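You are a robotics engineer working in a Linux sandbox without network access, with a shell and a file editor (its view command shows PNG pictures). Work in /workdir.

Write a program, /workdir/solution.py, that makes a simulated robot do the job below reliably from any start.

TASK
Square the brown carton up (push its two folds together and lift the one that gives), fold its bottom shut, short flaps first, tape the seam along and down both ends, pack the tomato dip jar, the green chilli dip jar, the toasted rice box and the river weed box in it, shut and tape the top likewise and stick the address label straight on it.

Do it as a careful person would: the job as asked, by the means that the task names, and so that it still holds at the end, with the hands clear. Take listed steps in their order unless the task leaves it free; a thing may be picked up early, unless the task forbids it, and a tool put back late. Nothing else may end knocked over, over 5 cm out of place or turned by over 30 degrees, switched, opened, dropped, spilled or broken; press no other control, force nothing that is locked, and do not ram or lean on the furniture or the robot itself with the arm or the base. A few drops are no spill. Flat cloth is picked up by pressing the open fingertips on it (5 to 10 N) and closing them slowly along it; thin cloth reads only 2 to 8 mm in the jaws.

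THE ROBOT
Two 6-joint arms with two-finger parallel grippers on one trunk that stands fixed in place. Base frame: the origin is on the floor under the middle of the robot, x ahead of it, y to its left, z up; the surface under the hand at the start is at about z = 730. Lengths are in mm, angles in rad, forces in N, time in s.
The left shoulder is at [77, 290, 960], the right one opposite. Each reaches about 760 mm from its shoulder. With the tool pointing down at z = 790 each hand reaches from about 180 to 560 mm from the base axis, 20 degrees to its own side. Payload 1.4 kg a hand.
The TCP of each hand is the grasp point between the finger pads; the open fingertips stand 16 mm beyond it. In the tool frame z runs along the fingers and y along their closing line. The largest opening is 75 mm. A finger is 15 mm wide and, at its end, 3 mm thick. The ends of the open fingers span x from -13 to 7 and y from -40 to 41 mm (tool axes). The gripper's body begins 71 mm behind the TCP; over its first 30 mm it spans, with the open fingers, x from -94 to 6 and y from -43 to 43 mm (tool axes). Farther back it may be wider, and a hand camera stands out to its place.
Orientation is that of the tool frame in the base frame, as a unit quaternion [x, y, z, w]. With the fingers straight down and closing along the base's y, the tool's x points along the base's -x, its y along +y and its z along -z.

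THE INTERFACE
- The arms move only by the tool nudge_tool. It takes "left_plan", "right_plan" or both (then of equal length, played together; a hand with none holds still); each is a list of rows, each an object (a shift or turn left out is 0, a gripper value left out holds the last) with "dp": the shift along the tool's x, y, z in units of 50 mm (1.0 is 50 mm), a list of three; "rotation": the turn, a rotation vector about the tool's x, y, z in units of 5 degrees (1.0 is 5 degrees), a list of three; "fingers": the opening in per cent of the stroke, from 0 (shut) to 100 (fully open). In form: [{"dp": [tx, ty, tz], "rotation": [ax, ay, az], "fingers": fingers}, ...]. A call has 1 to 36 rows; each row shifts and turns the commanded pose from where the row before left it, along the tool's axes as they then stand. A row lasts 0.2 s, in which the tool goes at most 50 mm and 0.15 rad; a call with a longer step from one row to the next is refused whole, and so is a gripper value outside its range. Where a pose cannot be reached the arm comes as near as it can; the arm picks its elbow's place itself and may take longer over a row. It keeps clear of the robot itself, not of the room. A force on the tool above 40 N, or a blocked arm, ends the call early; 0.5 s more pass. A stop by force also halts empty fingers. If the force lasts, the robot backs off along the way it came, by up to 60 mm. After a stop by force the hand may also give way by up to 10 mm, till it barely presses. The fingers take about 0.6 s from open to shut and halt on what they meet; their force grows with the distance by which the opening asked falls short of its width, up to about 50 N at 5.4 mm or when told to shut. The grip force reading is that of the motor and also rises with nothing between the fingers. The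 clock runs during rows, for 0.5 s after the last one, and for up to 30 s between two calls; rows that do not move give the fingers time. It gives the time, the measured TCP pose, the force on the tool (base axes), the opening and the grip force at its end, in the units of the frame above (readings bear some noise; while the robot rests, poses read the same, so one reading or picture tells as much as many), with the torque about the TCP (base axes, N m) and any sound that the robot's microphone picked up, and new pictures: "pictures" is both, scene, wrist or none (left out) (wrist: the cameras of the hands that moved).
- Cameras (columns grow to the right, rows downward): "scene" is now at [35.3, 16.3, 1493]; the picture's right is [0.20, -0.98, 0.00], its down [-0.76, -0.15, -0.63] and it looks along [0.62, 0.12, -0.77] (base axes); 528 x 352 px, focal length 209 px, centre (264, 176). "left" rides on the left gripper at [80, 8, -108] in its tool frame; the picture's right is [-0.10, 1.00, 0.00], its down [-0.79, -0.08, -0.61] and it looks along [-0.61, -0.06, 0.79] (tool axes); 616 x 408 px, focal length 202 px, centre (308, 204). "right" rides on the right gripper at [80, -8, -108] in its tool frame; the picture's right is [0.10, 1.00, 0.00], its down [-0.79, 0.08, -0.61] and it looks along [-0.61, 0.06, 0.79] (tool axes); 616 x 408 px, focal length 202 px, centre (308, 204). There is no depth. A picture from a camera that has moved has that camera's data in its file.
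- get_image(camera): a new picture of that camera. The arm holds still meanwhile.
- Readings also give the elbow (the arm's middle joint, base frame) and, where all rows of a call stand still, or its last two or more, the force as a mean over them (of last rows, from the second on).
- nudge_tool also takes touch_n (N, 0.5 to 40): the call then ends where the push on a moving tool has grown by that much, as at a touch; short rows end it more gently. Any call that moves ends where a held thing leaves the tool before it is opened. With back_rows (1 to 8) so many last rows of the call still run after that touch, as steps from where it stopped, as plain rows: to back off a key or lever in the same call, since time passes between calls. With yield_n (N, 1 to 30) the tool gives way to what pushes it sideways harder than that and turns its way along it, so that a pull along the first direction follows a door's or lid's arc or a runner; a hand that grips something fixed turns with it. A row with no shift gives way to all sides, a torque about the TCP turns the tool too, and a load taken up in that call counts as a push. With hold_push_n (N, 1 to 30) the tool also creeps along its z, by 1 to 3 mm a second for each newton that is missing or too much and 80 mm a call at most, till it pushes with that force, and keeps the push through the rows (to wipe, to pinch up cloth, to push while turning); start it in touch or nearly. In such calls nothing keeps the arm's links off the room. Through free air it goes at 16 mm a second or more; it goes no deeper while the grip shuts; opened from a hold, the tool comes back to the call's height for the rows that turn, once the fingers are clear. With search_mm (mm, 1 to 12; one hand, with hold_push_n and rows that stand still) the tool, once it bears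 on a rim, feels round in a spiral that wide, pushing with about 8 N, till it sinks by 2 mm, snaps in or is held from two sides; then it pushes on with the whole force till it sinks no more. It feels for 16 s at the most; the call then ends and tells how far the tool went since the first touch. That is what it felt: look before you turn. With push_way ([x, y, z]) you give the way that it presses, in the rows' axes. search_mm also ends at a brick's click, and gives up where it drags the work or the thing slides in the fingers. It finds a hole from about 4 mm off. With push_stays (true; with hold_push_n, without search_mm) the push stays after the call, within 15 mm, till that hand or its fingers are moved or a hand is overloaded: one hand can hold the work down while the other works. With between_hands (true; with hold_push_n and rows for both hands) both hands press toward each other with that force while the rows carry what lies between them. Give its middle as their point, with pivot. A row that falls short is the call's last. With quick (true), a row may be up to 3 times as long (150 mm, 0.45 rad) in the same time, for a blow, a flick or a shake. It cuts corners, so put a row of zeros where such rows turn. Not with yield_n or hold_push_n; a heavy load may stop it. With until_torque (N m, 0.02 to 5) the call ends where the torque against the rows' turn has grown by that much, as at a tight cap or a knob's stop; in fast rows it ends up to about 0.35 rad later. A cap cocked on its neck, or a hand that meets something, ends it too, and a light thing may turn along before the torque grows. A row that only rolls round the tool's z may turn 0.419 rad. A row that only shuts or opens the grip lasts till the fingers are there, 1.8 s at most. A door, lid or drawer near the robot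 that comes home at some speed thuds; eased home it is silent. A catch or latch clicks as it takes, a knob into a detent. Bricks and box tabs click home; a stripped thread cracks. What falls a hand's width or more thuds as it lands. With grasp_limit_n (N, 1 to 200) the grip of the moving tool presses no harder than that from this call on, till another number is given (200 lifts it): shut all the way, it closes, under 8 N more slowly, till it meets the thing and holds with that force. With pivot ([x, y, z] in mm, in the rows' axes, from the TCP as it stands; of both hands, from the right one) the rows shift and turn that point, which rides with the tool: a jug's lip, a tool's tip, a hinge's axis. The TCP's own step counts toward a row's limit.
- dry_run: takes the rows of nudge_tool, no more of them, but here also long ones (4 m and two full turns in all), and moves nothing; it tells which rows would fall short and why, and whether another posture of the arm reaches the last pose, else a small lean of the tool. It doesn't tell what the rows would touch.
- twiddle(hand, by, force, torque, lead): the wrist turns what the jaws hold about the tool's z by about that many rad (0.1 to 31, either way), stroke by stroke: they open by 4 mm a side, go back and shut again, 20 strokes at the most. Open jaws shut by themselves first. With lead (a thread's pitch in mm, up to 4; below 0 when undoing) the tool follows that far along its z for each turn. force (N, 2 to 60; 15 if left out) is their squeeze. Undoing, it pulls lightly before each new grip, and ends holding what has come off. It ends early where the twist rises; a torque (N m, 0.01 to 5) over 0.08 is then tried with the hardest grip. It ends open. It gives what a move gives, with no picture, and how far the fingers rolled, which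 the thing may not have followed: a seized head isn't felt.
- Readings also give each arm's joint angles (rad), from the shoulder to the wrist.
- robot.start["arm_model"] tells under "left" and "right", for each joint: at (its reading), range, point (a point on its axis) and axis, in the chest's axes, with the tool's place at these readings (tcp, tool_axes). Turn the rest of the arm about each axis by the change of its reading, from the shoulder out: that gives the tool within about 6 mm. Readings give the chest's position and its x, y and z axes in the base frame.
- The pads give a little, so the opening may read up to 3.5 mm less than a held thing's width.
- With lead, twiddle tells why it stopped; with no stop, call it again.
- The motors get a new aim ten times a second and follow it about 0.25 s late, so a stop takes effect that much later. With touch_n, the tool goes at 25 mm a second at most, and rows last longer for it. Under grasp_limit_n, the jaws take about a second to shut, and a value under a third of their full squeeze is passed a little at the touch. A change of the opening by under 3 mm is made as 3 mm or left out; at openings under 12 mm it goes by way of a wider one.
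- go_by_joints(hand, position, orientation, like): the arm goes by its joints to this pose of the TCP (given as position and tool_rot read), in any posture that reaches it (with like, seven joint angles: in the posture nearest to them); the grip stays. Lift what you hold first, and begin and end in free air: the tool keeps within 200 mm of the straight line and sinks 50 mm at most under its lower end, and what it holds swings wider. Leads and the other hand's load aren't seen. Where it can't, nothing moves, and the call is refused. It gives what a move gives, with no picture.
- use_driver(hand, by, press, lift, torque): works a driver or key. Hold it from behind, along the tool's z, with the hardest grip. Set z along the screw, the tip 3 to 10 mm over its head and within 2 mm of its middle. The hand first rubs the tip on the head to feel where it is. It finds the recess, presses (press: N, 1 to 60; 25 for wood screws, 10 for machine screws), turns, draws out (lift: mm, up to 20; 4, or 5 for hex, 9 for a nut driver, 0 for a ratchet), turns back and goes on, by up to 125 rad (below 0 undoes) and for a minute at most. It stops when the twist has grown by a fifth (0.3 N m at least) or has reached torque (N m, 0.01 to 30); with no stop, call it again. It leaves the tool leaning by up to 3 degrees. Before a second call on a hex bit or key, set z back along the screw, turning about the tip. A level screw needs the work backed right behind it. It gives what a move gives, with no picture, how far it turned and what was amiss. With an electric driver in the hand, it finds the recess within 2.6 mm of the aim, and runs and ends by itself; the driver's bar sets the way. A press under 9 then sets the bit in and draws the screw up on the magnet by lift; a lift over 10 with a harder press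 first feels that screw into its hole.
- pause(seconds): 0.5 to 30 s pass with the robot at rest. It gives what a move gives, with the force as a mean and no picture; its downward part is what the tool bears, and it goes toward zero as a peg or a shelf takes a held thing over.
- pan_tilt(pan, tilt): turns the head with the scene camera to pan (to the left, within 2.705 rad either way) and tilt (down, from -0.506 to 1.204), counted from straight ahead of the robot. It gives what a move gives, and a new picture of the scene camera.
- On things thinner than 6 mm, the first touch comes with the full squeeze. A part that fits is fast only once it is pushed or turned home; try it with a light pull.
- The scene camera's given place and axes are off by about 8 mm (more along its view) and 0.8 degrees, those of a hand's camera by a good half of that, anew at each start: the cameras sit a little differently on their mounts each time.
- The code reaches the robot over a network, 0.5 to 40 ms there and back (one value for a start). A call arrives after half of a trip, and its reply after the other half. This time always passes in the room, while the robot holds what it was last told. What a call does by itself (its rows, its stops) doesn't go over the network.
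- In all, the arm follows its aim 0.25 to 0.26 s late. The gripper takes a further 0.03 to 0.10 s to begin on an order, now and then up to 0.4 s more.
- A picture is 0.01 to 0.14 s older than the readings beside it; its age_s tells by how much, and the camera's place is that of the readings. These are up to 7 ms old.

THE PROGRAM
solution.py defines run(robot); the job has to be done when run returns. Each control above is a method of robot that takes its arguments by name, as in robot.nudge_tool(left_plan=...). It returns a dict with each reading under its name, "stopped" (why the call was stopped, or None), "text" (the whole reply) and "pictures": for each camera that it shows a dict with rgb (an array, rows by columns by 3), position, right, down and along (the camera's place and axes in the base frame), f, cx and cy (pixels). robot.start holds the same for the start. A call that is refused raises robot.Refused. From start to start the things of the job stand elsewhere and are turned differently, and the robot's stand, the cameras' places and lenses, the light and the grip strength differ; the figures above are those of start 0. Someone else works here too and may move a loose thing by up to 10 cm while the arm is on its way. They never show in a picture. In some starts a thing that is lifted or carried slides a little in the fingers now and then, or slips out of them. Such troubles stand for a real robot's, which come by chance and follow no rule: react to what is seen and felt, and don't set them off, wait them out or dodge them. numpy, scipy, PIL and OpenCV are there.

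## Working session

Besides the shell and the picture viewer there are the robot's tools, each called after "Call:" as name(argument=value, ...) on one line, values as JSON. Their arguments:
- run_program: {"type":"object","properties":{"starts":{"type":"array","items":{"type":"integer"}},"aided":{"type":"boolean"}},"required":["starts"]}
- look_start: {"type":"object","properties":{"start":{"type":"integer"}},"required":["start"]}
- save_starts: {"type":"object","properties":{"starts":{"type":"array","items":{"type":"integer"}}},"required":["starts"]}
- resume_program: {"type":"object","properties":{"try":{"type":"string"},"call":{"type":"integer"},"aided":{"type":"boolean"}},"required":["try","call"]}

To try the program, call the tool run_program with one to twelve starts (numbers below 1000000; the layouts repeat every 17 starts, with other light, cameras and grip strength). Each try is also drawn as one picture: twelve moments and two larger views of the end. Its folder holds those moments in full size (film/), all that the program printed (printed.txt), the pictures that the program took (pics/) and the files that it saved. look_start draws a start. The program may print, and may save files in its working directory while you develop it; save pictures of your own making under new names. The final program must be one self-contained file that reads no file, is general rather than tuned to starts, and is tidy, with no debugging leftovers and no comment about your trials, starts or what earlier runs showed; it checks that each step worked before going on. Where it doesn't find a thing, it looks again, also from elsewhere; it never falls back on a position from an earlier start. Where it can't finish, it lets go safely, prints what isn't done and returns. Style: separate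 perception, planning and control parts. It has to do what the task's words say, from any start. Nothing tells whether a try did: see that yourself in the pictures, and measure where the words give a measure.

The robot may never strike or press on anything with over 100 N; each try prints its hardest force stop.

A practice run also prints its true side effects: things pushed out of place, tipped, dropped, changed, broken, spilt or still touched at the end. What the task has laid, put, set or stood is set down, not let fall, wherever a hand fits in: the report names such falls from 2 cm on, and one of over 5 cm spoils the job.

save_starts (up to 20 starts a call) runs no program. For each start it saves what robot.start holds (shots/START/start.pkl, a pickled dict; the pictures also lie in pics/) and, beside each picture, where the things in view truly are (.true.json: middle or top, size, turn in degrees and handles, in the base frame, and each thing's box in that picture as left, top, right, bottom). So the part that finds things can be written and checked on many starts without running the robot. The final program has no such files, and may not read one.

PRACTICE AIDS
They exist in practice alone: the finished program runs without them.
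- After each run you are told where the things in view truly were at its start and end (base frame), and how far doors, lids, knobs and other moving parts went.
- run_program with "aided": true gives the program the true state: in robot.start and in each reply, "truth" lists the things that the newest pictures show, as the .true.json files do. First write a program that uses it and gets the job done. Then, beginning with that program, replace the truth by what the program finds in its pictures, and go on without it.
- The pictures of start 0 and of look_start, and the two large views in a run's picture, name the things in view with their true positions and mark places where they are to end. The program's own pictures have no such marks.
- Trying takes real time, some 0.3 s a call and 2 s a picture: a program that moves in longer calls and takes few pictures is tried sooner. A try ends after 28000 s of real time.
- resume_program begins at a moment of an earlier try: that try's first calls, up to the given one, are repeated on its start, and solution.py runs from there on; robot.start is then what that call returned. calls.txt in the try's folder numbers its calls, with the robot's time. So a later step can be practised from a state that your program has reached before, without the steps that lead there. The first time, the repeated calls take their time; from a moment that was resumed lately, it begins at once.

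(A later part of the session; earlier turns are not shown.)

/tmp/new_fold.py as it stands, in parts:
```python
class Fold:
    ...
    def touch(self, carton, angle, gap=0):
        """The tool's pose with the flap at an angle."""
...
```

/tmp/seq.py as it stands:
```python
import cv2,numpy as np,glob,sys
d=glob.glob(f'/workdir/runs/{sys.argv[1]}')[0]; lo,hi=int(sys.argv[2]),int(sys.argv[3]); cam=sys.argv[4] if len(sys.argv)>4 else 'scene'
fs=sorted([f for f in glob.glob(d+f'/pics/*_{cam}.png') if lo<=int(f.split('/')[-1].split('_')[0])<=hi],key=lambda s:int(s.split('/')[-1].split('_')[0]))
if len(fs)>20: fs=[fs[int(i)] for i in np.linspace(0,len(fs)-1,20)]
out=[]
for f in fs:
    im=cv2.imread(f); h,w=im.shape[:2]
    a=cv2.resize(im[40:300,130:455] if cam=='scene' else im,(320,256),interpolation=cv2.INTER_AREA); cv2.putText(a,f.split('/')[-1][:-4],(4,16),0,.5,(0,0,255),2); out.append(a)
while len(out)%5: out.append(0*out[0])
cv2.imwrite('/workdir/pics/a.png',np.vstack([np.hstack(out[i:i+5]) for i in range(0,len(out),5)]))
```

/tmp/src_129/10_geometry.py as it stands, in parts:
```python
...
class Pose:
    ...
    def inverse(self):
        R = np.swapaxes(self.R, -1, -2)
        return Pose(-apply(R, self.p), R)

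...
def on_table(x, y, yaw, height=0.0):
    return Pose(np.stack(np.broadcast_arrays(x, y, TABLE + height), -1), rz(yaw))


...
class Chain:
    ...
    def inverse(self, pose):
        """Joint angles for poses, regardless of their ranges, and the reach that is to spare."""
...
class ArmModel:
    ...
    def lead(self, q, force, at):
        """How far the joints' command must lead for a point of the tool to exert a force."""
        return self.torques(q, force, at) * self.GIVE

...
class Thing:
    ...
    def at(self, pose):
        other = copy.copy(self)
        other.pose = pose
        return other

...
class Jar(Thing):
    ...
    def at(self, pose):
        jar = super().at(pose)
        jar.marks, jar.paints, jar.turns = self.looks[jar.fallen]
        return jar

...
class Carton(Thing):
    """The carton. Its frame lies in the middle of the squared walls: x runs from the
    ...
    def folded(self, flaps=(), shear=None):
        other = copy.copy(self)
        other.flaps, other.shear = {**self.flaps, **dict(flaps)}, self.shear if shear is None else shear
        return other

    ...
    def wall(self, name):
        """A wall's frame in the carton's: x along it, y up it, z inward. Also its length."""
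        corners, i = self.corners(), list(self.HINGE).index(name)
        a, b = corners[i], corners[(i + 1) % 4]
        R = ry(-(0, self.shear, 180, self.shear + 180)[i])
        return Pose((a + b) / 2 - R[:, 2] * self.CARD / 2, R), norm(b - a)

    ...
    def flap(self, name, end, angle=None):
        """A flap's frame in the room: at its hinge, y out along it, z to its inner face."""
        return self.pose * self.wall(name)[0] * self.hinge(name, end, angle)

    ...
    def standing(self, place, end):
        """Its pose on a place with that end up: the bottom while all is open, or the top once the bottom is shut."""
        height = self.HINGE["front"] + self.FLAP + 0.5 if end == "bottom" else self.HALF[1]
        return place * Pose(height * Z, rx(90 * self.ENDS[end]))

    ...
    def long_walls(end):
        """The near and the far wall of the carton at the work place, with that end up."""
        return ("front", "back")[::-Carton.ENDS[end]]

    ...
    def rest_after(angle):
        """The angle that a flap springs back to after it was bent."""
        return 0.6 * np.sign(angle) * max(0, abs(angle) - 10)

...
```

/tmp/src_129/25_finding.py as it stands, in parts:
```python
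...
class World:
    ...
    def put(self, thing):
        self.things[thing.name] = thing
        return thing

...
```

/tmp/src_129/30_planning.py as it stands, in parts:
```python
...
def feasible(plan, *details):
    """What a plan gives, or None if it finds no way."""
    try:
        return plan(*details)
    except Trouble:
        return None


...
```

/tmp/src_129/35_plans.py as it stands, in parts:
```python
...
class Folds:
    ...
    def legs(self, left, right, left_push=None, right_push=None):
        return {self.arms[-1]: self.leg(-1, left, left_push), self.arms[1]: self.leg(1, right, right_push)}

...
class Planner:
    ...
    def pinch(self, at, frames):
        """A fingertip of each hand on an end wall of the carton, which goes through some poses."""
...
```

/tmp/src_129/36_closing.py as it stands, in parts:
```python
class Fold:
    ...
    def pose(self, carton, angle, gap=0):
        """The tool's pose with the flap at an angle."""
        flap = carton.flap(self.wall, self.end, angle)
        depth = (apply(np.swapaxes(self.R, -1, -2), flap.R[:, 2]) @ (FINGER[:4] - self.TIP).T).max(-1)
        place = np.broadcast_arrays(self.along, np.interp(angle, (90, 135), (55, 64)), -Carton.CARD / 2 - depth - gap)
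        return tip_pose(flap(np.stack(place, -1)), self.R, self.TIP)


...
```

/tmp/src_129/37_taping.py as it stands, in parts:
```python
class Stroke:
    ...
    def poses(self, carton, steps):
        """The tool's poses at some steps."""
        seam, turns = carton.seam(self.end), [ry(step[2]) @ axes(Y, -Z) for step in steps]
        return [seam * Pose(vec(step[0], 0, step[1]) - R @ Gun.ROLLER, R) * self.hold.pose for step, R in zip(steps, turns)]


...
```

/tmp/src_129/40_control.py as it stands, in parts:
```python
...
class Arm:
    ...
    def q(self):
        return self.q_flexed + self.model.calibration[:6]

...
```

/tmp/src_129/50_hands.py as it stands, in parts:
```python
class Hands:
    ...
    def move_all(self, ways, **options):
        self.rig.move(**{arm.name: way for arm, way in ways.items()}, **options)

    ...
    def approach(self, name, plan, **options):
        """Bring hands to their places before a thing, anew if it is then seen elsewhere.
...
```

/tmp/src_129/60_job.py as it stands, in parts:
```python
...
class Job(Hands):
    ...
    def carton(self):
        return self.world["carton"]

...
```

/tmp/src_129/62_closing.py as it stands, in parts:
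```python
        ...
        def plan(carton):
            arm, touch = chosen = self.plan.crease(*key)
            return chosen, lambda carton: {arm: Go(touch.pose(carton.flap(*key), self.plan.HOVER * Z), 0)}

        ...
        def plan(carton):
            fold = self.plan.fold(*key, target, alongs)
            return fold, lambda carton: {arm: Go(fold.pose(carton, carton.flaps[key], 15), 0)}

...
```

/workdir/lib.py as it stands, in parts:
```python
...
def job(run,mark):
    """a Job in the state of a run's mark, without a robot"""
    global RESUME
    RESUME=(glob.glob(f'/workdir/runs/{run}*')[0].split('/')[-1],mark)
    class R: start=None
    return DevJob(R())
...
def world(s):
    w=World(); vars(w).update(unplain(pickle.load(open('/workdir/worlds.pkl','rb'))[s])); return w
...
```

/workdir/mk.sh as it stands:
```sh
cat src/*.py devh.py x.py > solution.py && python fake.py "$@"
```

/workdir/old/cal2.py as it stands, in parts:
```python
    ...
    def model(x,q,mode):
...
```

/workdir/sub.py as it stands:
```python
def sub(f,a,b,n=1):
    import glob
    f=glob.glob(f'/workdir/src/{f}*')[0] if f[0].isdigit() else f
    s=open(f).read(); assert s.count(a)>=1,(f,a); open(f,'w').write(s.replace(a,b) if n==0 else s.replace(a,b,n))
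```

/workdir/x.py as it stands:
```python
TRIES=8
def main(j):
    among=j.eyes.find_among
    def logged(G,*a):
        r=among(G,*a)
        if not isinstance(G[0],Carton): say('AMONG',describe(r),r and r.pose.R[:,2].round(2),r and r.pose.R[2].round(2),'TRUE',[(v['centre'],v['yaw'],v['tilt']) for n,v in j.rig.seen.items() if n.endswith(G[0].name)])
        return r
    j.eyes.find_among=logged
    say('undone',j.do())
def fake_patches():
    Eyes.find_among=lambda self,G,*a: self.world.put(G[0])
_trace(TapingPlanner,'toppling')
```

```bash
cd /workdir; export OMP_NUM_THREADS=1 OPENBLAS_NUM_THREADS=1
cat > /tmp/e.py <<'EOF'
from sub import sub
sub('35','''    def pinch(self, at, frames):
        """A fingertip of each hand on an end wall of the carton, which goes through some poses."""''','''    def pinch(self, at, frames, gap):
        """A fingertip of each hand on an end wall of the carton, which goes through some poses. They come from a gap away."""''')
sub('35','for back in (0, 35 * (i <= 0))]','for back in (0, gap * (i <= 0))]')
sub('60','''        """Lead the carton between a fingertip of each hand through the poses that a way gives for it."""
''','''        """Lead the carton between a fingertip of each hand through the poses that a way gives for it.

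        Where there is little room beside it, the fingertips keep closer to it, and higher up unless it is to hang by them."""
''')
sub('60','''            touches.update(self.plan.pinch(at, way(carton)))
            return None, lambda carton: legs(carton.pose, 30)
''','''            roomy = feasible(self.plan.pinch, at, way(carton), 35)
            touches.update(roomy or self.plan.pinch(at if hanging else 1.7 * at, way(carton), 20))
            return 35 if roomy else 20, lambda carton: legs(carton.pose, 30 if roomy else 18)
''')
sub('60','''        carton, _ = self.approach("carton", plan, spread=Carton.LOOSE)
        frames = way(carton)''','''        carton, room = self.approach("carton", plan, spread=Carton.LOOSE)
        frames = way(carton)''')
sub('60','self.move_all(legs(frames[-1], 35), speed=80)','self.move_all(legs(frames[-1], room), speed=80)')

sub('36','''    def crease(self, wall, end):
        """A hand, and the flat end of its fingertips across the edge of a flap, which they take down by weight alone."""
''','''    def creasing_weight(self, wall):
        return self.world["carton"].wall(wall)[1] / 26

    def crease(self, wall, end, caution):
        """A hand, and the flat end of its fingertips across the edge of a flap, which they take down by weight alone.

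        The more caution, the less of that weight's moment may come on the wrist."""
''')
sub('36','''                       for angle, height in zip(angles, (self.HOVER + 3, 0, 0, 0))]
''','''                       for angle, height in zip(angles, (self.HOVER + 3, 0, 0, 0))]
            strain = arm.model.strain(arm.model.lead(demands[0].q[:, 0], -self.creasing_weight(wall) * Z, touch.tip))[:, 0]
            cost += 7 * np.maximum(0, strain - 0.79 + 0.07 * min(caution, 3))
''')
sub('62','self.plan.crease(*key)','self.plan.crease(*key, self.attempt)')
sub('62','Carton.rest_after(self.plan.CREASED), carton.wall(wall)[1] / 26','Carton.rest_after(self.plan.CREASED), self.plan.creasing_weight(wall)')
EOF
PYTHONPATH=/workdir python /tmp/e.py
cat > /tmp/s.py <<'EOF'
from lib import *
np.set_printoptions(precision=3,suppress=True)
j=job('128_start1001','up1'); P=j.plan; c0=j.carton
for end in ('bottom','top'):
  near,far=Carton.long_walls(end)
  for pl in ((489,-139,-49),(490,-150,-54),(485,-130,-50),(505,-155,-58)):
    c=c0.at(c0.standing(on_table(*pl),end)).folded({('left',end):87,('right',end):87,(far,end):48,(near,end):0})
    P.world.put(c); o=[]
    for k in range(4):
        arm,t=P.crease(near,end,k); q=arm.model.inverse(t.pose(c.flap(near,end)))[0]
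        o.append('%s %3d %s %.3f'%(arm.name[0],t.point[0],t.R[:,2].round(1),arm.model.lead(q,-8.3*Z,t.tip)[3]))
    print(end,pl,*o,sep=' | ')
EOF
timeout 280 python - < /tmp/s.py; python /tmp/seq.py 129_start1016 60 260; awk '{d=$2-p; p=$2; if(NR<330) printf "%s:%s%.1f ",$1,substr($4,1,2),d}' runs/129_start1016/calls.txt | cut -c1-2600
```

```text
bottom | (489, -139, -49) | l   0 [ 0.5 -0.5 -0.7] 0.143 | l  30 [ 0.4 -0.4 -0.8] 0.124 | l  30 [ 0.4 -0.4 -0.8] 0.117 | l  50 [ 0.4 -0.3 -0.9] 0.104
bottom | (490, -150, -54) | l   0 [ 0.5 -0.5 -0.7] 0.143 | l  30 [ 0.4 -0.5 -0.8] 0.132 | l  50 [ 0.3 -0.4 -0.9] 0.112 | l  50 [ 0.4 -0.3 -0.9] 0.104
bottom | (485, -130, -50) | l   0 [ 0.5 -0.5 -0.7] 0.143 | l   0 [ 0.6 -0.4 -0.7] 0.126 | l   0 [ 0.6 -0.3 -0.7] 0.113 | l  30 [ 0.5 -0.3 -0.8] 0.106
bottom | (505, -155, -58) | l   0 [ 0.5 -0.5 -0.7] 0.143 | l  30 [ 0.4 -0.5 -0.8] 0.133 | l  30 [ 0.4 -0.4 -0.8] 0.125 | l  70 [ 0.4 -0.3 -0.9] 0.105
top | (489, -139, -49) | l   0 [ 0.5 -0.5 -0.7] 0.144 | l  30 [ 0.4 -0.4 -0.8] 0.125 | l  30 [ 0.5 -0.3 -0.8] 0.108 | l  30 [ 0.5 -0.3 -0.8] 0.108
top | (490, -150, -54) | l   0 [ 0.5 -0.5 -0.7] 0.144 | l  30 [ 0.4 -0.5 -0.8] 0.133 | l  50 [ 0.3 -0.4 -0.9] 0.112 | l  50 [ 0.4 -0.3 -0.9] 0.105
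top | (485, -130, -50) | l   0 [ 0.4 -0.4 -0.8] 0.125 | l   0 [ 0.4 -0.4 -0.8] 0.125 | l   0 [ 0.4 -0.4 -0.8] 0.125 | l  30 [ 0.4 -0.3 -0.9] 0.105
top | (505, -155, -58) | l   0 [ 0.5 -0.5 -0.7] 0.144 | l  30 [ 0.4 -0.5 -0.8] 0.133 | l  50 [ 0.3 -0.4 -0.9] 0.113 | l  50 [ 0.4 -0.3 -0.9] 0.106
1:nu1.4 2:go0.7 3:nu2.8 4:go0.7 5:pa1.1 6:ge0.0 7:nu4.5 8:ge0.0 9:nu2.0 10:ge0.0 11:nu2.7 12:ge0.0 13:nu2.6 14:ge0.0 15:nu1.5 16:ge0.0 17:nu4.8 18:ge0.0 19:nu7.3 20:ge0.0 21:nu2.6 22:go0.7 23:ge0.0 24:nu2.2 25:ge0.0 26:nu1.9 27:ge0.0 28:nu3.6 29:ge0.0 30:nu4.9 31:nu4.7 32:ge0.0 33:nu1.6 34:go0.7 35:ge0.0 36:nu3.8 37:go0.7 38:ge0.0 39:nu1.3 40:ge0.0 41:nu2.4 42:ge0.0 43:nu1.1 44:ge0.0 45:nu1.8 46:ge0.0 47:nu5.7 48:ge0.0 49:nu1.5 50:ge0.0 51:nu1.9 52:ge0.0 53:nu1.6 54:ge0.0 55:nu5.0 56:ge0.0 57:ge8.0 58:ge0.2 59:ge1.9 60:nu1.7 61:nu3.4 62:ge0.0 63:nu0.7 64:nu0.7 65:nu0.8 66:nu0.7 67:nu1.2 68:nu0.7 69:nu1.0 70:nu1.6 71:nu0.9 72:nu4.2 73:go0.8 74:nu0.7 75:nu1.3 76:nu0.7 77:nu1.1 78:nu1.3 79:ge0.1 80:nu3.5 81:nu5.2 82:ge0.0 83:nu0.8 84:nu0.7 85:nu0.7 86:nu0.8 87:nu1.1 88:nu0.7 89:nu0.9 90:nu1.3 91:nu1.0 92:nu8.0 93:go0.7 94:nu0.8 95:nu0.7 96:nu1.3 97:nu0.7 98:nu1.1 99:nu1.3 100:ge0.0 101:nu3.4 102:nu5.0 103:go0.8 104:nu5.3 105:ge0.0 106:ge0.0 107:ge0.1 108:nu1.1 109:nu0.8 110:nu0.7 111:nu0.7 112:nu1.2 113:nu0.7 114:nu0.9 115:nu1.1 116:nu1.0 117:nu0.9 118:nu0.9 119:nu0.9 120:nu0.9 121:nu0.8 122:ge0.0 123:ge0.0 124:ge0.0 125:nu5.3 126:go0.8 127:nu5.0 128:go0.7 129:nu3.2 130:ge0.0 131:ge0.0 132:ge0.0 133:nu1.3 134:nu0.7 135:nu0.7 136:nu0.8 137:nu1.5 138:nu1.4 139:nu0.7 140:nu2.6 141:nu2.9 142:nu2.9 143:go0.8 144:nu3.3 145:go0.7 146:nu0.8 147:nu0.7 148:ge0.0 149:ge0.1 150:ge3.6 151:nu4.1 152:go0.7 153:nu3.3 154:go0.7 155:ge0.0 156:ge0.0 157:ge0.1 158:nu1.1 159:nu0.7 160:nu0.7 161:nu0.7 162:nu1.6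 163:nu1.3 164:nu0.9 165:nu0.9 166:nu1.1 167:nu0.8 168:nu0.9 169:nu0.7 170:nu0.7 171:nu1.0 172:nu0.9 173:nu0.7 174:nu0.9 175:nu1.0 176:nu1.1 177:nu1.1 178:nu1.1 179:nu1.6 180:nu1.3 181:nu1.1 182:nu1.1 183:nu3.8 184:go0.7 185:nu3.0 186:go0.7 187:ge0.0 188:ge1.6 189:ge0.0 190:nu4.0 191:nu3.2 192:ge0.0 193:ge0.0 194:ge0.0 195:nu1.1 196:nu0.9 197:nu0.7 198:nu0.8 199:nu1.5 200:nu1.3 201:nu1.3 202:nu1.4 203:nu1.3 204:nu0.7 205:nu0.7 206:nu1.8 207:nu3.1 208:go0.7 209:nu1.0 210:nu1.1 211:nu1.1 212:pa4.5 213:nu0.9 214:nu0.9 215:nu2.8 216:nu3.5 217:go0.7 218:ge0.0 219:ge1.2 220:ge0.1 221:ge0.3 222:nu5.4 223:ge0.0 224:ge0.0 225:nu1.0 226:nu0.8 227:nu1.3 228:nu1.3 229:nu1.1 230:nu4.2 231:nu1.5 232:nu0.7 233:nu0.7 234:nu0.8 235:nu1.1 236:nu1.1 237:ge0.0 238:ge0.0 239:ge0.3 240:nu4.2 241:nu2.5 242:ge0.0 243:nu0.8 244:nu0.7 245:nu0.7 246:nu0.7 247:nu1.2 248:nu0.7 249:nu0.9 250:nu1.3 251:nu0.9 252:nu3.0 253:go0.7 254:nu0.7 255:nu0.7 256:nu1.3 257:nu0.8 258:nu1.1 259:nu1.3 260:ge0.0 261:ge0.1 262:nu2.8 263:nu4.2 264:ge0.0 265:ge0.1 266:nu1.0 267:nu0.7 268:nu1.3 269:nu1.3 270:nu2.2 271:nu1.
```

View /workdir/pics/a.png

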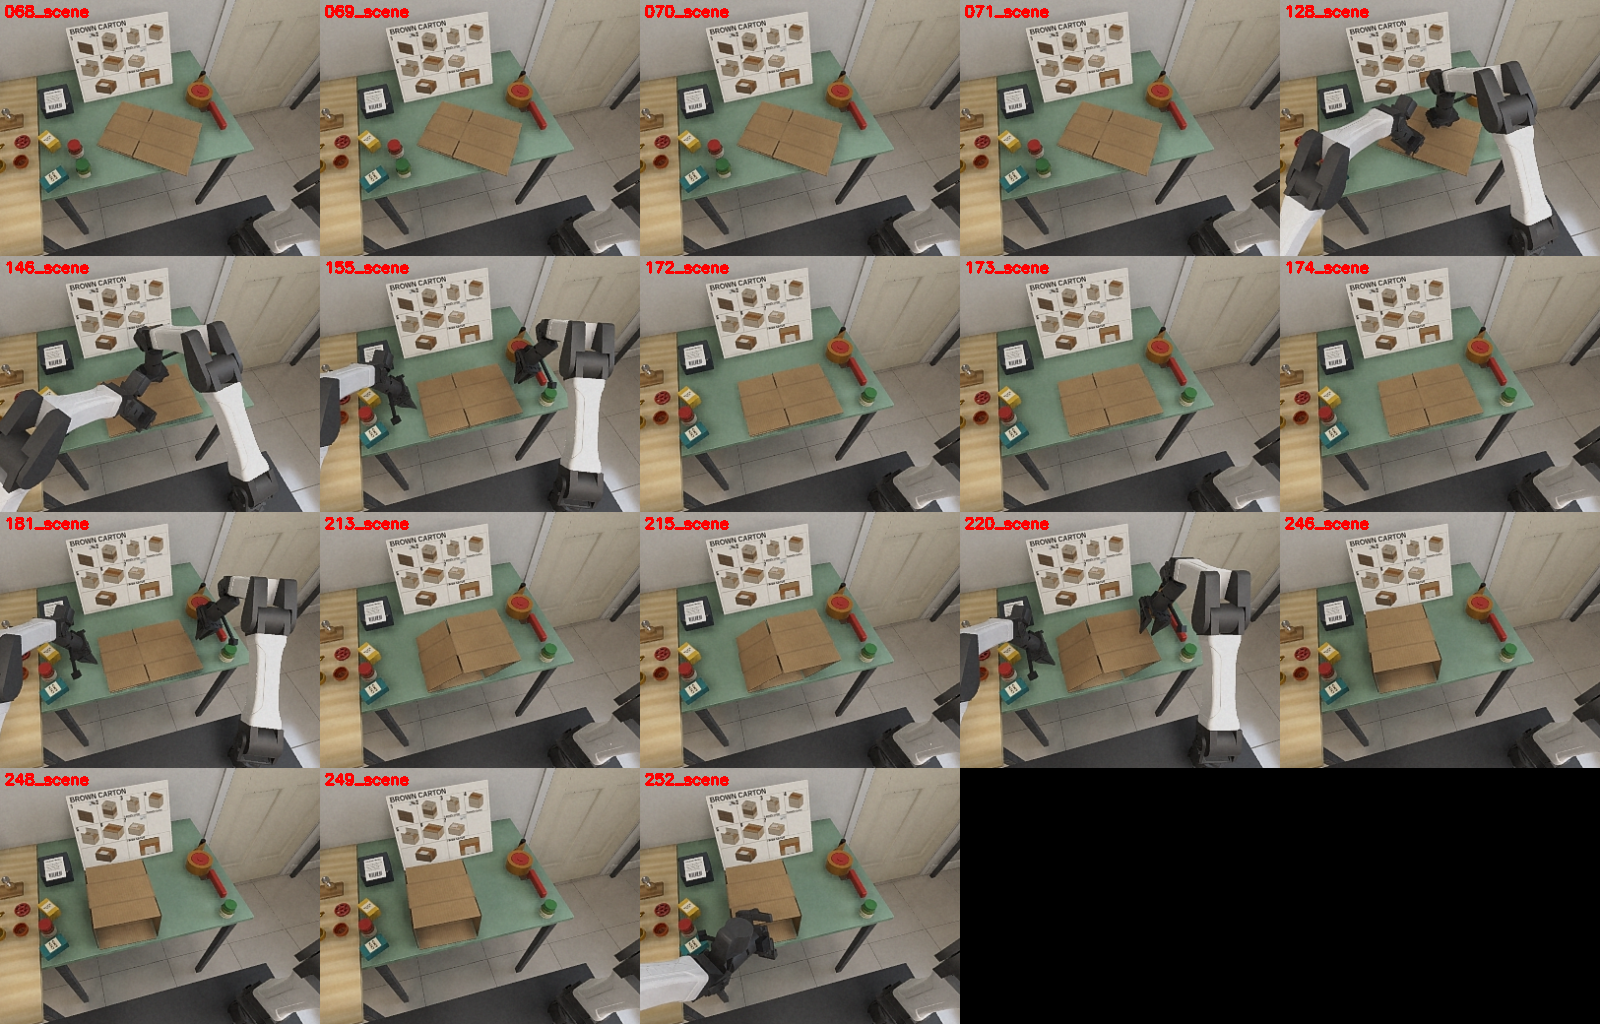

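```bash
cd /workdir; export OMP_NUM_THREADS=1 OPENBLAS_NUM_THREADS=1; (timeout 200 ./mk.sh 2 > /tmp/f1.txt 2>&1 & sleep 2; timeout 200 python fake.py 16 > /tmp/f2.txt 2>&1; wait); cat /tmp/f1.txt /tmp/f2.txt | cut -c1-200; cat src/*.py > solution.py; cp solution.py old/solution_130.py; rm -rf /tmp/src_130; cp -r src /tmp/src_130
```

```text
2 65s ok calls 733
16 42s ok calls 708
```

Call:
run_program(starts=[1019,1022,1024,1025,1026,1027,1028,1029,1030,1031,1032,1033], aided=false)

```text
start 1019: the program ran to its end; ended at 1724 s after 1267 calls; force stops 1, the hardest at 40 N; side effects: none; picture: runs/130_start1019/film.png
truly, at the start (base frame, mm): brown carton middle [408.0, -150.0, 732.0], turned -17.0 degrees; tomato dip jar middle [337.0, 76.0, 763.0], turned -86.0 degrees; brown carton inside top [396.0, -190.0, 808.0], turned -17.0 degrees; green chilli dip jar middle [309.0, 157.0, 763.0], turned -64.0 degrees; toasted rice box middle [473.0, 57.0, 750.0], turned -95.0 degrees; river weed box middle [435.0, 154.0, 747.0], turned -101.0 degrees; address label middle [611.0, 111.0, 805.0], turned -91.0 degrees; black die middle [416.0, 440.0, 742.0], turned -90.0 degrees; brass die middle [416.0, 360.0, 742.0], turned -90.0 degrees; brown carton left bottom flap middle [356.0, -220.0, 738.0], turned to 0.0 degrees (shut 90.0, open 0.0); brown carton left wall middle [379.0, -141.0, 738.0], turned to 2.0 degrees (shut 90.0, open 0.0); brown carton front bottom flap middle [383.0, -232.0, 732.0], turned to 0.0 degrees (shut 90.0, open 0.0); brown carton left top flap middle [403.0, -62.0, 738.0], turned to 0.0 degrees (shut 90.0, open 0.0); copper die middle [416.0, 280.0, 742.0], turned -90.0 degrees; brown carton front top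 flap middle [433.0, -67.0, 732.0], turned to 0.0 degrees (shut 90.0, open 0.0); wing nut middle [511.0, 440.0, 740.0], turned -90.0 degrees
truly, at the end (base frame, mm): brown carton middle [552.0, -86.0, 780.0], turned -51.0 degrees; tomato dip jar middle [476.0, -48.0, 770.0], turned 137.0 degrees; address label middle [514.0, -120.0, 830.0], turned -141.0 degrees; black die middle [416.0, 440.0, 742.0], turned -90.0 degrees; brass die middle [416.0, 360.0, 742.0], turned -90.0 degrees; copper die middle [416.0, 280.0, 742.0], turned -90.0 degrees; wing nut middle [511.0, 440.0, 740.0], turned -90.0 degrees; wing nut middle [511.0, 365.0, 740.0], turned -90.0 degrees; noodle press base middle [468.0, 630.0, 818.0], turned -90.0 degrees; hand wheel middle [511.0, 280.0, 737.0], turned -90.0 degrees
truly, parts that move: brown carton left bottom flap turns from 90 (shut) to 0 (open) degrees: 0 at the start, 0 to 101 on the way, 89.7 at the end; brown carton left wall turns from 90 (shut) to 0 (open) degrees: 2 at the start, 2 to 135 on the way, 88.9 at the end; brown carton front bottom flap turns from 90 (shut) to 0 (open) degrees: 0 at the start, -3.5 to 90.3 on the way, 90 at the end; brown carton left top flap turns from 90 (shut) to 0 (open) degrees: 0 at the start, 0 to 104.3 on the way, 89.9 at the end; brown carton front top flap turns from 90 (shut) to 0 (open) degrees: 0 at the start, -12.6 to 90.3 on the way, 90.2 at the end; brown carton back wall turns from 90 (shut) to 0 (open) degrees: 178 at the start, 45 to 178 on the way, 91.1 at the end; brown carton back bottom flap turns from 90 (shut) to 0 (open) degrees: 0 at the start, -27.3 to 90.3 on the way, 90 at the end; brown carton back top flap turns from 90 (shut) to 0 (open) degrees: 0 at the start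, -1 to 90.3 on the way, 89.9 at the end
Trouble with the step 'square the carton up': a move ended early: stopped in row 4 (left hand): the force on the tool passed its limit at 40 N (the readings are from after the stop); the commanded pose is now the measured one
Trouble with the step 'fold its bottom': a move ended early: stopped in row 11 (left hand): the arm was blocked; the commanded pose is now the measured one
Trouble with the step 'fold its top': a move ended early: stopped in row 5 (left hand): the arm was blocked; the commanded pose is now the measured one
The carton is packed, taped and labelled.

start 1022: the program ran to its end; ended at 1705 s after 1215 calls; force stops 0; side effects: none; picture: runs/130_start1022/film.png
truly, at the start (base frame, mm): tomato dip jar middle [557.0, 136.0, 763.0], turned 172.0 degrees; brown carton inside top [375.0, -54.0, 808.0], turned -134.0 degrees; green chilli dip jar middle [502.0, 207.0, 763.0], turned -170.0 degrees; toasted rice box middle [480.0, 70.0, 750.0], turned 54.0 degrees; river weed box middle [588.0, 36.0, 747.0], turned -48.0 degrees; address label middle [672.0, -19.0, 805.0], turned -135.0 degrees; brown carton back bottom flap middle [239.0, -130.0, 741.0], turned to 0.0 degrees (shut 90.0, open 0.0); brown carton back wall middle [300.0, -191.0, 741.0], turned to 178.0 degrees (shut 90.0, open 0.0); brown carton front bottom flap middle [344.0, -23.0, 732.0], turned to 0.0 degrees (shut 90.0, open 0.0); brown carton left bottom flap middle [368.0, -4.0, 738.0], turned to 0.0 degrees (shut 90.0, open 0.0); brown carton left wall middle [427.0, -62.0, 738.0], turned to 2.0 degrees (shut 90.0, open 0.0); brown carton back top flap middle [362.0, -251.0, 741.0], turned to 0.0 degrees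 (shut 90.0, open 0.0); brown carton front top flap middle [467.0, -144.0, 732.0], turned to 0.0 degrees (shut 90.0, open 0.0); brown carton left top flap middle [485.0, -120.0, 738.0], turned to 0.0 degrees (shut 90.0, open 0.0); red tape gun middle [208.0, -338.0, 759.0], turned -38.0 degrees; carton leaflet middle [644.0, -332.0, 863.0], turned -134.0 degrees
truly, at the end (base frame, mm): brown carton middle [545.0, -78.0, 780.0], turned -51.0 degrees; address label middle [508.0, -113.0, 830.0], turned -140.0 degrees; red tape gun middle [207.0, -342.0, 759.0], turned -38.0 degrees; light switch rocker middle [448.0, -660.0, 1193.0], turned to 7.0 degrees (shut -7.0, open 7.0)
truly, parts that move: brown carton back bottom flap turns from 90 (shut) to 0 (open) degrees: 0 at the start, -13.3 to 90.3 on the way, 90 at the end; brown carton back wall turns from 90 (shut) to 0 (open) degrees: 178 at the start, 45 to 178 on the way, 90.2 at the end; brown carton front bottom flap turns from 90 (shut) to 0 (open) degrees: 0 at the start, -2.2 to 90.3 on the way, 90 at the end; brown carton left bottom flap turns from 90 (shut) to 0 (open) degrees: 0 at the start, 0 to 103.8 on the way, 89.7 at the end; brown carton left wall turns from 90 (shut) to 0 (open) degrees: 2 at the start, 2 to 135 on the way, 89.8 at the end; brown carton back top flap turns from 90 (shut) to 0 (open) degrees: 0 at the start, -0.7 to 90.3 on the way, 89.8 at the end; brown carton front top flap turns from 90 (shut) to 0 (open) degrees: 0 at the start, -7.3 to 90.3 on the way, 90.1 at the end; brown carton left top flap turns from 90 (shut) to 0 (open) degrees: 0 at the start, 0 to 101.2 on the way, 89.8 at the end
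The carton is packed, taped and labelled.

start 1024: the program ran to its end; ended at 1589 s after 1184 calls; force stops 0; side effects: none; picture: runs/130_start1024/film.png
truly, at the start (base frame, mm): brown carton middle [504.0, -125.0, 732.0], turned -82.0 degrees; tomato dip jar middle [374.0, 17.0, 763.0], turned -14.0 degrees; brown carton inside top [462.0, -131.0, 808.0], turned -82.0 degrees; green chilli dip jar middle [457.0, 36.0, 763.0], turned -118.0 degrees; toasted rice box middle [697.0, -185.0, 750.0], turned 14.0 degrees; river weed box middle [583.0, 68.0, 747.0], turned -80.0 degrees; address label middle [690.0, 48.0, 805.0], turned -82.0 degrees; brown carton back bottom flap middle [440.0, -286.0, 741.0], turned to 0.0 degrees (shut 90.0, open 0.0); brown carton front bottom flap middle [418.0, -138.0, 732.0], turned to 0.0 degrees (shut 90.0, open 0.0); brown carton left bottom flap middle [418.0, -107.0, 738.0], turned to 0.0 degrees (shut 90.0, open 0.0); brown carton back wall middle [525.0, -273.0, 741.0], turned to 178.0 degrees (shut 90.0, open 0.0); brown carton left wall middle [499.0, -95.0, 738.0], turned to 2.0 degrees (shut 90.0, open 0.0); black die middle [516.0, 390.0, 742.0], turned -90.0 degrees; brass die middle [516.0, 310.0, 742.0], turned -90.0 degrees; brown carton back top flap middle [611.0, -261.0, 741.0], turned to 0.0 degrees (shut 90.0, open 0.0); brown carton front top flap middle [589.0, -113.0, 732.0], turned to 0.0 degrees (shut 90.0, open 0.0)
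truly, at the end (base frame, mm): brown carton middle [553.0, -87.0, 780.0], turned -50.0 degrees; address label middle [514.0, -118.0, 830.0], turned -140.0 degrees; black die middle [516.0, 390.0, 742.0], turned -90.0 degrees; brass die middle [516.0, 310.0, 742.0], turned -90.0 degrees; copper die middle [516.0, 230.0, 742.0], turned -90.0 degrees; noodle press base middle [568.0, 580.0, 818.0], turned -90.0 degrees
truly, parts that move: brown carton back bottom flap turns from 90 (shut) to 0 (open) degrees: 0 at the start, -24.8 to 90.3 on the way, 90 at the end; brown carton front bottom flap turns from 90 (shut) to 0 (open) degrees: 0 at the start, -1.9 to 90.3 on the way, 90 at the end; brown carton left bottom flap turns from 90 (shut) to 0 (open) degrees: 0 at the start, 0 to 104.5 on the way, 89.7 at the end; brown carton back wall turns from 90 (shut) to 0 (open) degrees: 178 at the start, 45 to 178 on the way, 90.6 at the end; brown carton left wall turns from 90 (shut) to 0 (open) degrees: 2 at the start, 2 to 135 on the way, 89.4 at the end; brown carton back top flap turns from 90 (shut) to 0 (open) degrees: 0 at the start, -8.8 to 90.3 on the way, 89.9 at the end; brown carton front top flap turns from 90 (shut) to 0 (open) degrees: 0 at the start, -14.5 to 90.3 on the way, 90.2 at the end; brown carton left top flap turns from 90 (shut) to 0 (open) degrees: 0 at the start, 0 to 97.4 on the way, 89.8 at the end
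The carton is packed, taped and labelled.

start 1025: the program ran to its end; ended at 1656 s after 1227 calls; force stops 0; side effects: none; picture: runs/130_start1025/film.png
truly, at the start (base frame, mm): brown carton middle [442.0, -131.0, 732.0], turned -83.0 degrees; tomato dip jar middle [474.0, 133.0, 763.0], turned -75.0 degrees; brown carton inside top [400.0, -137.0, 808.0], turned -83.0 degrees; green chilli dip jar middle [381.0, 132.0, 763.0], turned -157.0 degrees; toasted rice box middle [627.0, 25.0, 750.0], turned 73.0 degrees; river weed box middle [582.0, 121.0, 747.0], turned -123.0 degrees; address label middle [736.0, 131.0, 805.0], turned -97.0 degrees; brown carton left bottom flap middle [356.0, -112.0, 738.0], turned to 0.0 degrees (shut 90.0, open 0.0); brown carton front bottom flap middle [356.0, -142.0, 732.0], turned to 0.0 degrees (shut 90.0, open 0.0); brown carton back bottom flap middle [376.0, -291.0, 741.0], turned to 0.0 degrees (shut 90.0, open 0.0); brown carton left wall middle [438.0, -101.0, 738.0], turned to 2.0 degrees (shut 90.0, open 0.0); black die middle [516.0, 440.0, 742.0], turned -90.0 degrees; brown carton back wall middle [461.0, -280.0, 741.0], turned to 178.0 degrees (shut 90.0, open 0.0); brass die middle [516.0, 360.0, 742.0], turned -90.0 degrees; brown carton left top flap middle [520.0, -91.0, 738.0], turned to 0.0 degrees (shut 90.0, open 0.0); brown carton front top flap middle [528.0, -120.0, 732.0], turned to 0.0 degrees (shut 90.0, open 0.0)
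truly, at the end (base frame, mm): brown carton middle [557.0, -80.0, 780.0], turned -52.0 degrees; address label middle [516.0, -109.0, 830.0], turned -143.0 degrees; black die middle [516.0, 440.0, 742.0], turned -90.0 degrees; brass die middle [516.0, 360.0, 742.0], turned -90.0 degrees; copper die middle [516.0, 280.0, 742.0], turned -90.0 degrees
truly, parts that move: brown carton left bottom flap turns from 90 (shut) to 0 (open) degrees: 0 at the start, 0 to 106.8 on the way, 89.7 at the end; brown carton front bottom flap turns from 90 (shut) to 0 (open) degrees: 0 at the start, -2.9 to 90.3 on the way, 90 at the end; brown carton back bottom flap turns from 90 (shut) to 0 (open) degrees: 0 at the start, -27.7 to 90.3 on the way, 90 at the end; brown carton left wall turns from 90 (shut) to 0 (open) degrees: 2 at the start, 2 to 135 on the way, 89.2 at the end; brown carton back wall turns from 90 (shut) to 0 (open) degrees: 178 at the start, 45 to 178 on the way, 90.8 at the end; brown carton left top flap turns from 90 (shut) to 0 (open) degrees: 0 at the start, -0.4 to 104 on the way, 89.8 at the end; brown carton front top flap turns from 90 (shut) to 0 (open) degrees: 0 at the start, -6.6 to 90.3 on the way, 90.2 at the end; brown carton back top flap turns from 90 (shut) to 0 (open) degrees: 0 at the start, -8.8 to 90.3 on the way, 89.9 at the end
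Trouble with the step 'tape its bottom': a move ended early: stopped in row 1 (right hand): the held thing left the tool; the commanded pose is now the measured one
The carton is packed, taped and labelled.

start 1026: the program ran to its end; ended at 1838 s after 1278 calls; force stops 1, the hardest at 40 N; side effects: none; picture: runs/130_start1026/film.png
truly, at the start (base frame, mm): brown carton middle [508.0, -167.0, 732.0], turned -94.0 degrees; tomato dip jar middle [419.0, 20.0, 763.0], turned 50.0 degrees; brown carton inside top [466.0, -164.0, 808.0], turned -94.0 degrees; green chilli dip jar middle [428.0, 117.0, 763.0], turned -171.0 degrees; toasted rice box middle [609.0, 23.0, 750.0], turned -126.0 degrees; river weed box middle [553.0, 143.0, 747.0], turned -113.0 degrees; address label middle [710.0, 74.0, 805.0], turned -90.0 degrees; brown carton left bottom flap middle [427.0, -131.0, 738.0], turned to 0.0 degrees (shut 90.0, open 0.0); brown carton front bottom flap middle [421.0, -161.0, 732.0], turned to 0.0 degrees (shut 90.0, open 0.0); brown carton back bottom flap middle [412.0, -311.0, 741.0], turned to 0.0 degrees (shut 90.0, open 0.0); brown carton left wall middle [510.0, -136.0, 738.0], turned to 2.0 degrees (shut 90.0, open 0.0); brown carton back wall middle [498.0, -316.0, 741.0], turned to 178.0 degrees (shut 90.0, open 0.0); brown carton left top flap middle [592.0, -142.0, 738.0], turned to 0.0 degrees (shut 90.0, open 0.0); brown carton front top flap middle [594.0, -172.0, 732.0], turned to 0.0 degrees (shut 90.0, open 0.0); brown carton back top flap middle [584.0, -322.0, 741.0], turned to 0.0 degrees (shut 90.0, open 0.0); black die middle [516.0, 390.0, 742.0], turned -90.0 degrees
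truly, at the end (base frame, mm): brown carton middle [559.0, -87.0, 780.0], turned -51.0 degrees; address label middle [578.0, 142.0, 730.0], turned 95.0 degrees; black die middle [516.0, 390.0, 742.0], turned -90.0 degrees; brass die middle [516.0, 310.0, 742.0], turned -90.0 degrees; copper die middle [516.0, 230.0, 742.0], turned -90.0 degrees; noodle press base middle [568.0, 580.0, 818.0], turned -90.0 degrees
truly, parts that move: brown carton left bottom flap turns from 90 (shut) to 0 (open) degrees: 0 at the start, 0 to 101.3 on the way, 89.7 at the end; brown carton front bottom flap turns from 90 (shut) to 0 (open) degrees: 0 at the start, -0.1 to 90.3 on the way, 90 at the end; brown carton back bottom flap turns from 90 (shut) to 0 (open) degrees: 0 at the start, -6.6 to 90.3 on the way, 90 at the end; brown carton left wall turns from 90 (shut) to 0 (open) degrees: 2 at the start, 2 to 135 on the way, 89.3 at the end; brown carton back wall turns from 90 (shut) to 0 (open) degrees: 178 at the start, 45 to 178 on the way, 90.7 at the end; brown carton left top flap turns from 90 (shut) to 0 (open) degrees: 0 at the start, 0 to 102.4 on the way, 90 at the end; brown carton front top flap turns from 90 (shut) to 0 (open) degrees: 0 at the start, -12.5 to 90.3 on the way, 90.3 at the end; brown carton back top flap turns from 90 (shut) to 0 (open) degrees: 0 at the start, -1.2 to 90.3 on the way, 90.1 at the end
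Trouble with the step 'tape its bottom': the roller left its way
Trouble with the step 'lay the label on it': a move ended early: stopped in row 1 (left hand): the force on the tool passed its limit at 40 N (the readings are from after the stop); the commanded pose is now the measured one
Trouble with the step 'lay the label on it': the address label was not found
Trouble with the step 'lay the label on it': the address label was not found
Trouble with the step 'lay the label on it': the address label was not found
Trouble with the step 'lay the label on it': the address label was not found
Trouble with the step 'lay the label on it': the address label was not found
Trouble with the step 'lay the label on it': the address label was not found
Trouble with the step 'lay the label on it': the address label was not found
Not done: lay the label on it; press the label on.

start 1027: the program ran to its end; ended at 1617 s after 1152 calls; force stops 0; side effects: none; picture: runs/130_start1027/film.png
truly, at the start (base frame, mm): brown carton middle [448.0, -171.0, 732.0], turned -102.0 degrees; tomato dip jar middle [390.0, 7.0, 763.0], turned -179.0 degrees; brown carton inside top [406.0, -163.0, 808.0], turned -102.0 degrees; green chilli dip jar middle [409.0, 99.0, 763.0], turned 19.0 degrees; toasted rice box middle [584.0, -31.0, 750.0], turned -93.0 degrees; river weed box middle [537.0, 59.0, 747.0], turned 116.0 degrees; address label middle [644.0, 84.0, 805.0], turned -97.0 degrees; brown carton left bottom flap middle [373.0, -126.0, 738.0], turned to 0.0 degrees (shut 90.0, open 0.0); brown carton front bottom flap middle [363.0, -154.0, 732.0], turned to 0.0 degrees (shut 90.0, open 0.0); black die middle [466.0, 390.0, 742.0], turned -90.0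 degrees; brown carton back bottom flap middle [333.0, -301.0, 741.0], turned to 0.0 degrees (shut 90.0, open 0.0); brown carton left wall middle [454.0, -142.0, 738.0], turned to 2.0 degrees (shut 90.0, open 0.0); brass die middle [466.0, 310.0, 742.0], turned -90.0 degrees; brown carton back wall middle [418.0, -318.0, 741.0], turned to 178.0 degrees (shut 90.0, open 0.0); copper die middle [466.0, 230.0, 742.0], turned -90.0 degrees; brown carton left top flap middle [534.0, -158.0, 738.0], turned to 0.0 degrees (shut 90.0, open 0.0)
truly, at the end (base frame, mm): brown carton middle [551.0, -93.0, 780.0], turned -51.0 degrees; tomato dip jar middle [477.0, -57.0, 770.0], turned -144.0 degrees; address label middle [519.0, -132.0, 830.0], turned -140.0 degrees; black die middle [466.0, 390.0, 742.0], turned -90.0 degrees; brass die middle [466.0, 310.0, 742.0], turned -90.0 degrees; copper die middle [466.0, 230.0, 742.0], turned -90.0 degrees; noodle press base middle [518.0, 580.0, 818.0], turned -90.0 degrees; wing nut middle [561.0, 390.0, 740.0], turned -90.0 degrees; wing nut middle [561.0, 315.0, 740.0], turned -90.0 degrees
truly, parts that move: brown carton left bottom flap turns from 90 (shut) to 0 (open) degrees: 0 at the start, 0 to 106.3 on the way, 89.7 at the end; brown carton front bottom flap turns from 90 (shut) to 0 (open) degrees: 0 at the start, -0.2 to 90.3 on the way, 90 at the end; brown carton back bottom flap turns from 90 (shut) to 0 (open) degrees: 0 at the start, -23.7 to 90.3 on the way, 90 at the end; brown carton left wall turns from 90 (shut) to 0 (open) degrees: 2 at the start, 2 to 135 on the way, 88.5 at the end; brown carton back wall turns from 90 (shut) to 0 (open) degrees: 178 at the start, 45 to 178 on the way, 91.5 at the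 end; brown carton left top flap turns from 90 (shut) to 0 (open) degrees: 0 at the start, 0 to 102 on the way, 89.8 at the end; brown carton front top flap turns from 90 (shut) to 0 (open) degrees: 0 at the start, -9.4 to 90.3 on the way, 90.2 at the end; brown carton back top flap turns from 90 (shut) to 0 (open) degrees: 0 at the start, -3.2 to 90.3 on the way, 89.9 at the end
Trouble with the step 'square the carton up': a move ended early: stopped in row 10 (right hand): the held thing left the tool; the commanded pose is now the measured one
Trouble in getting clear: the river weed box was not found
Trouble with the step 'stand it bottom up': no way was found to take the river weed box
Trouble with the step 'pack the tomato dip jar': the grip missed the tomato dip jar
The carton is packed, taped and labelled.

start 1028: the program ran to its end; ended at 1475 s after 1077 calls; force stops 0; side effects: none; picture: runs/130_start1028/film.png
truly, at the start (base frame, mm): tomato dip jar middle [387.0, 80.0, 763.0], turned -70.0 degrees; brown carton inside top [511.0, -120.0, 808.0], turned -124.0 degrees; green chilli dip jar middle [360.0, -62.0, 763.0], turned 80.0 degrees; toasted rice box middle [393.0, 167.0, 750.0], turned -78.0 degrees; river weed box middle [544.0, 153.0, 747.0], turned -171.0 degrees; address label middle [695.0, 117.0, 805.0], turned -74.0 degrees; brown carton back bottom flap middle [391.0, -220.0, 741.0], turned to 0.0 degrees (shut 90.0, open 0.0); brown carton right bottom flap middle [378.0, -248.0, 734.0], turned to -0.0 degrees (shut 90.0, open 0.0); brown carton front bottom flap middle [474.0, -95.0, 732.0], turned to 0.0 degrees (shut 90.0, open 0.0); brown carton left bottom flap middle [494.0, -73.0, 738.0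], turned to 0.0 degrees (shut 90.0, open 0.0); copper die middle [466.0, 280.0, 742.0], turned -90.0 degrees; brown carton back wall middle [463.0, -268.0, 741.0], turned to 178.0 degrees (shut 90.0, open 0.0); brown carton left wall middle [563.0, -118.0, 738.0], turned to 2.0 degrees (shut 90.0, open 0.0); brass die middle [466.0, 360.0, 742.0], turned -90.0 degrees; hand wheel middle [561.0, 280.0, 737.0], turned -90.0 degrees; brown carton back top flap middle [535.0, -316.0, 741.0], turned to 0.0 degrees (shut 90.0, open 0.0)
truly, at the end (base frame, mm): brown carton middle [550.0, -89.0, 780.0], turned -50.0 degrees; tomato dip jar middle [474.0, -55.0, 770.0], turned 70.0 degrees; address label middle [513.0, -123.0, 830.0], turned -138.0 degrees; black die middle [466.0, 440.0, 742.0], turned -90.0 degrees; brass die middle [466.0, 360.0, 742.0], turned -90.0 degrees; copper die middle [466.0, 280.0, 742.0], turned -90.0 degrees; wing nut middle [561.0, 440.0, 740.0], turned -90.0 degrees; wing nut middle [561.0, 365.0, 740.0], turned -90.0 degrees; noodle press base middle [518.0, 630.0, 818.0], turned -90.0 degrees; hand wheel middle [561.0, 280.0, 737.0], turned -90.0 degrees
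truly, parts that move: brown carton back bottom flap turns from 90 (shut) to 0 (open) degrees: 0 at the start, -27.1 to 90.3 on the way, 90 at the end; brown carton right bottom flap turns from 90 (shut) to 0 (open) degrees: -0 at the start, -0 to 153.3 on the way, 89.7 at the end; brown carton front bottom flap turns from 90 (shut) to 0 (open) degrees: 0 at the start, -1.9 to 90.3 on the way, 90 at the end; brown carton left bottom flap turns from 90 (shut) to 0 (open) degrees: 0 at the start, 0 to 106.6 on the way, 89.7 at the end; brown carton back wall turns from 90 (shut) to 0 (open) degrees: 178 at the start, 45 to 178 on the way, 90.6 at the end; brown carton left wall turns from 90 (shut) to 0 (open) degrees: 2 at the start, 2 to 135 on the way, 89.4 at the end; brown carton back top flap turns from 90 (shut) to 0 (open) degrees: 0 at the start, -4.4 to 90.3 on the way, 89.9 at the end; brown carton front top flap turns from 90 (shut) to 0 (open) degrees: 0 at the start, -13.8 to 90.3 on the way, 90.2 at the end
The carton is packed, taped and labelled.

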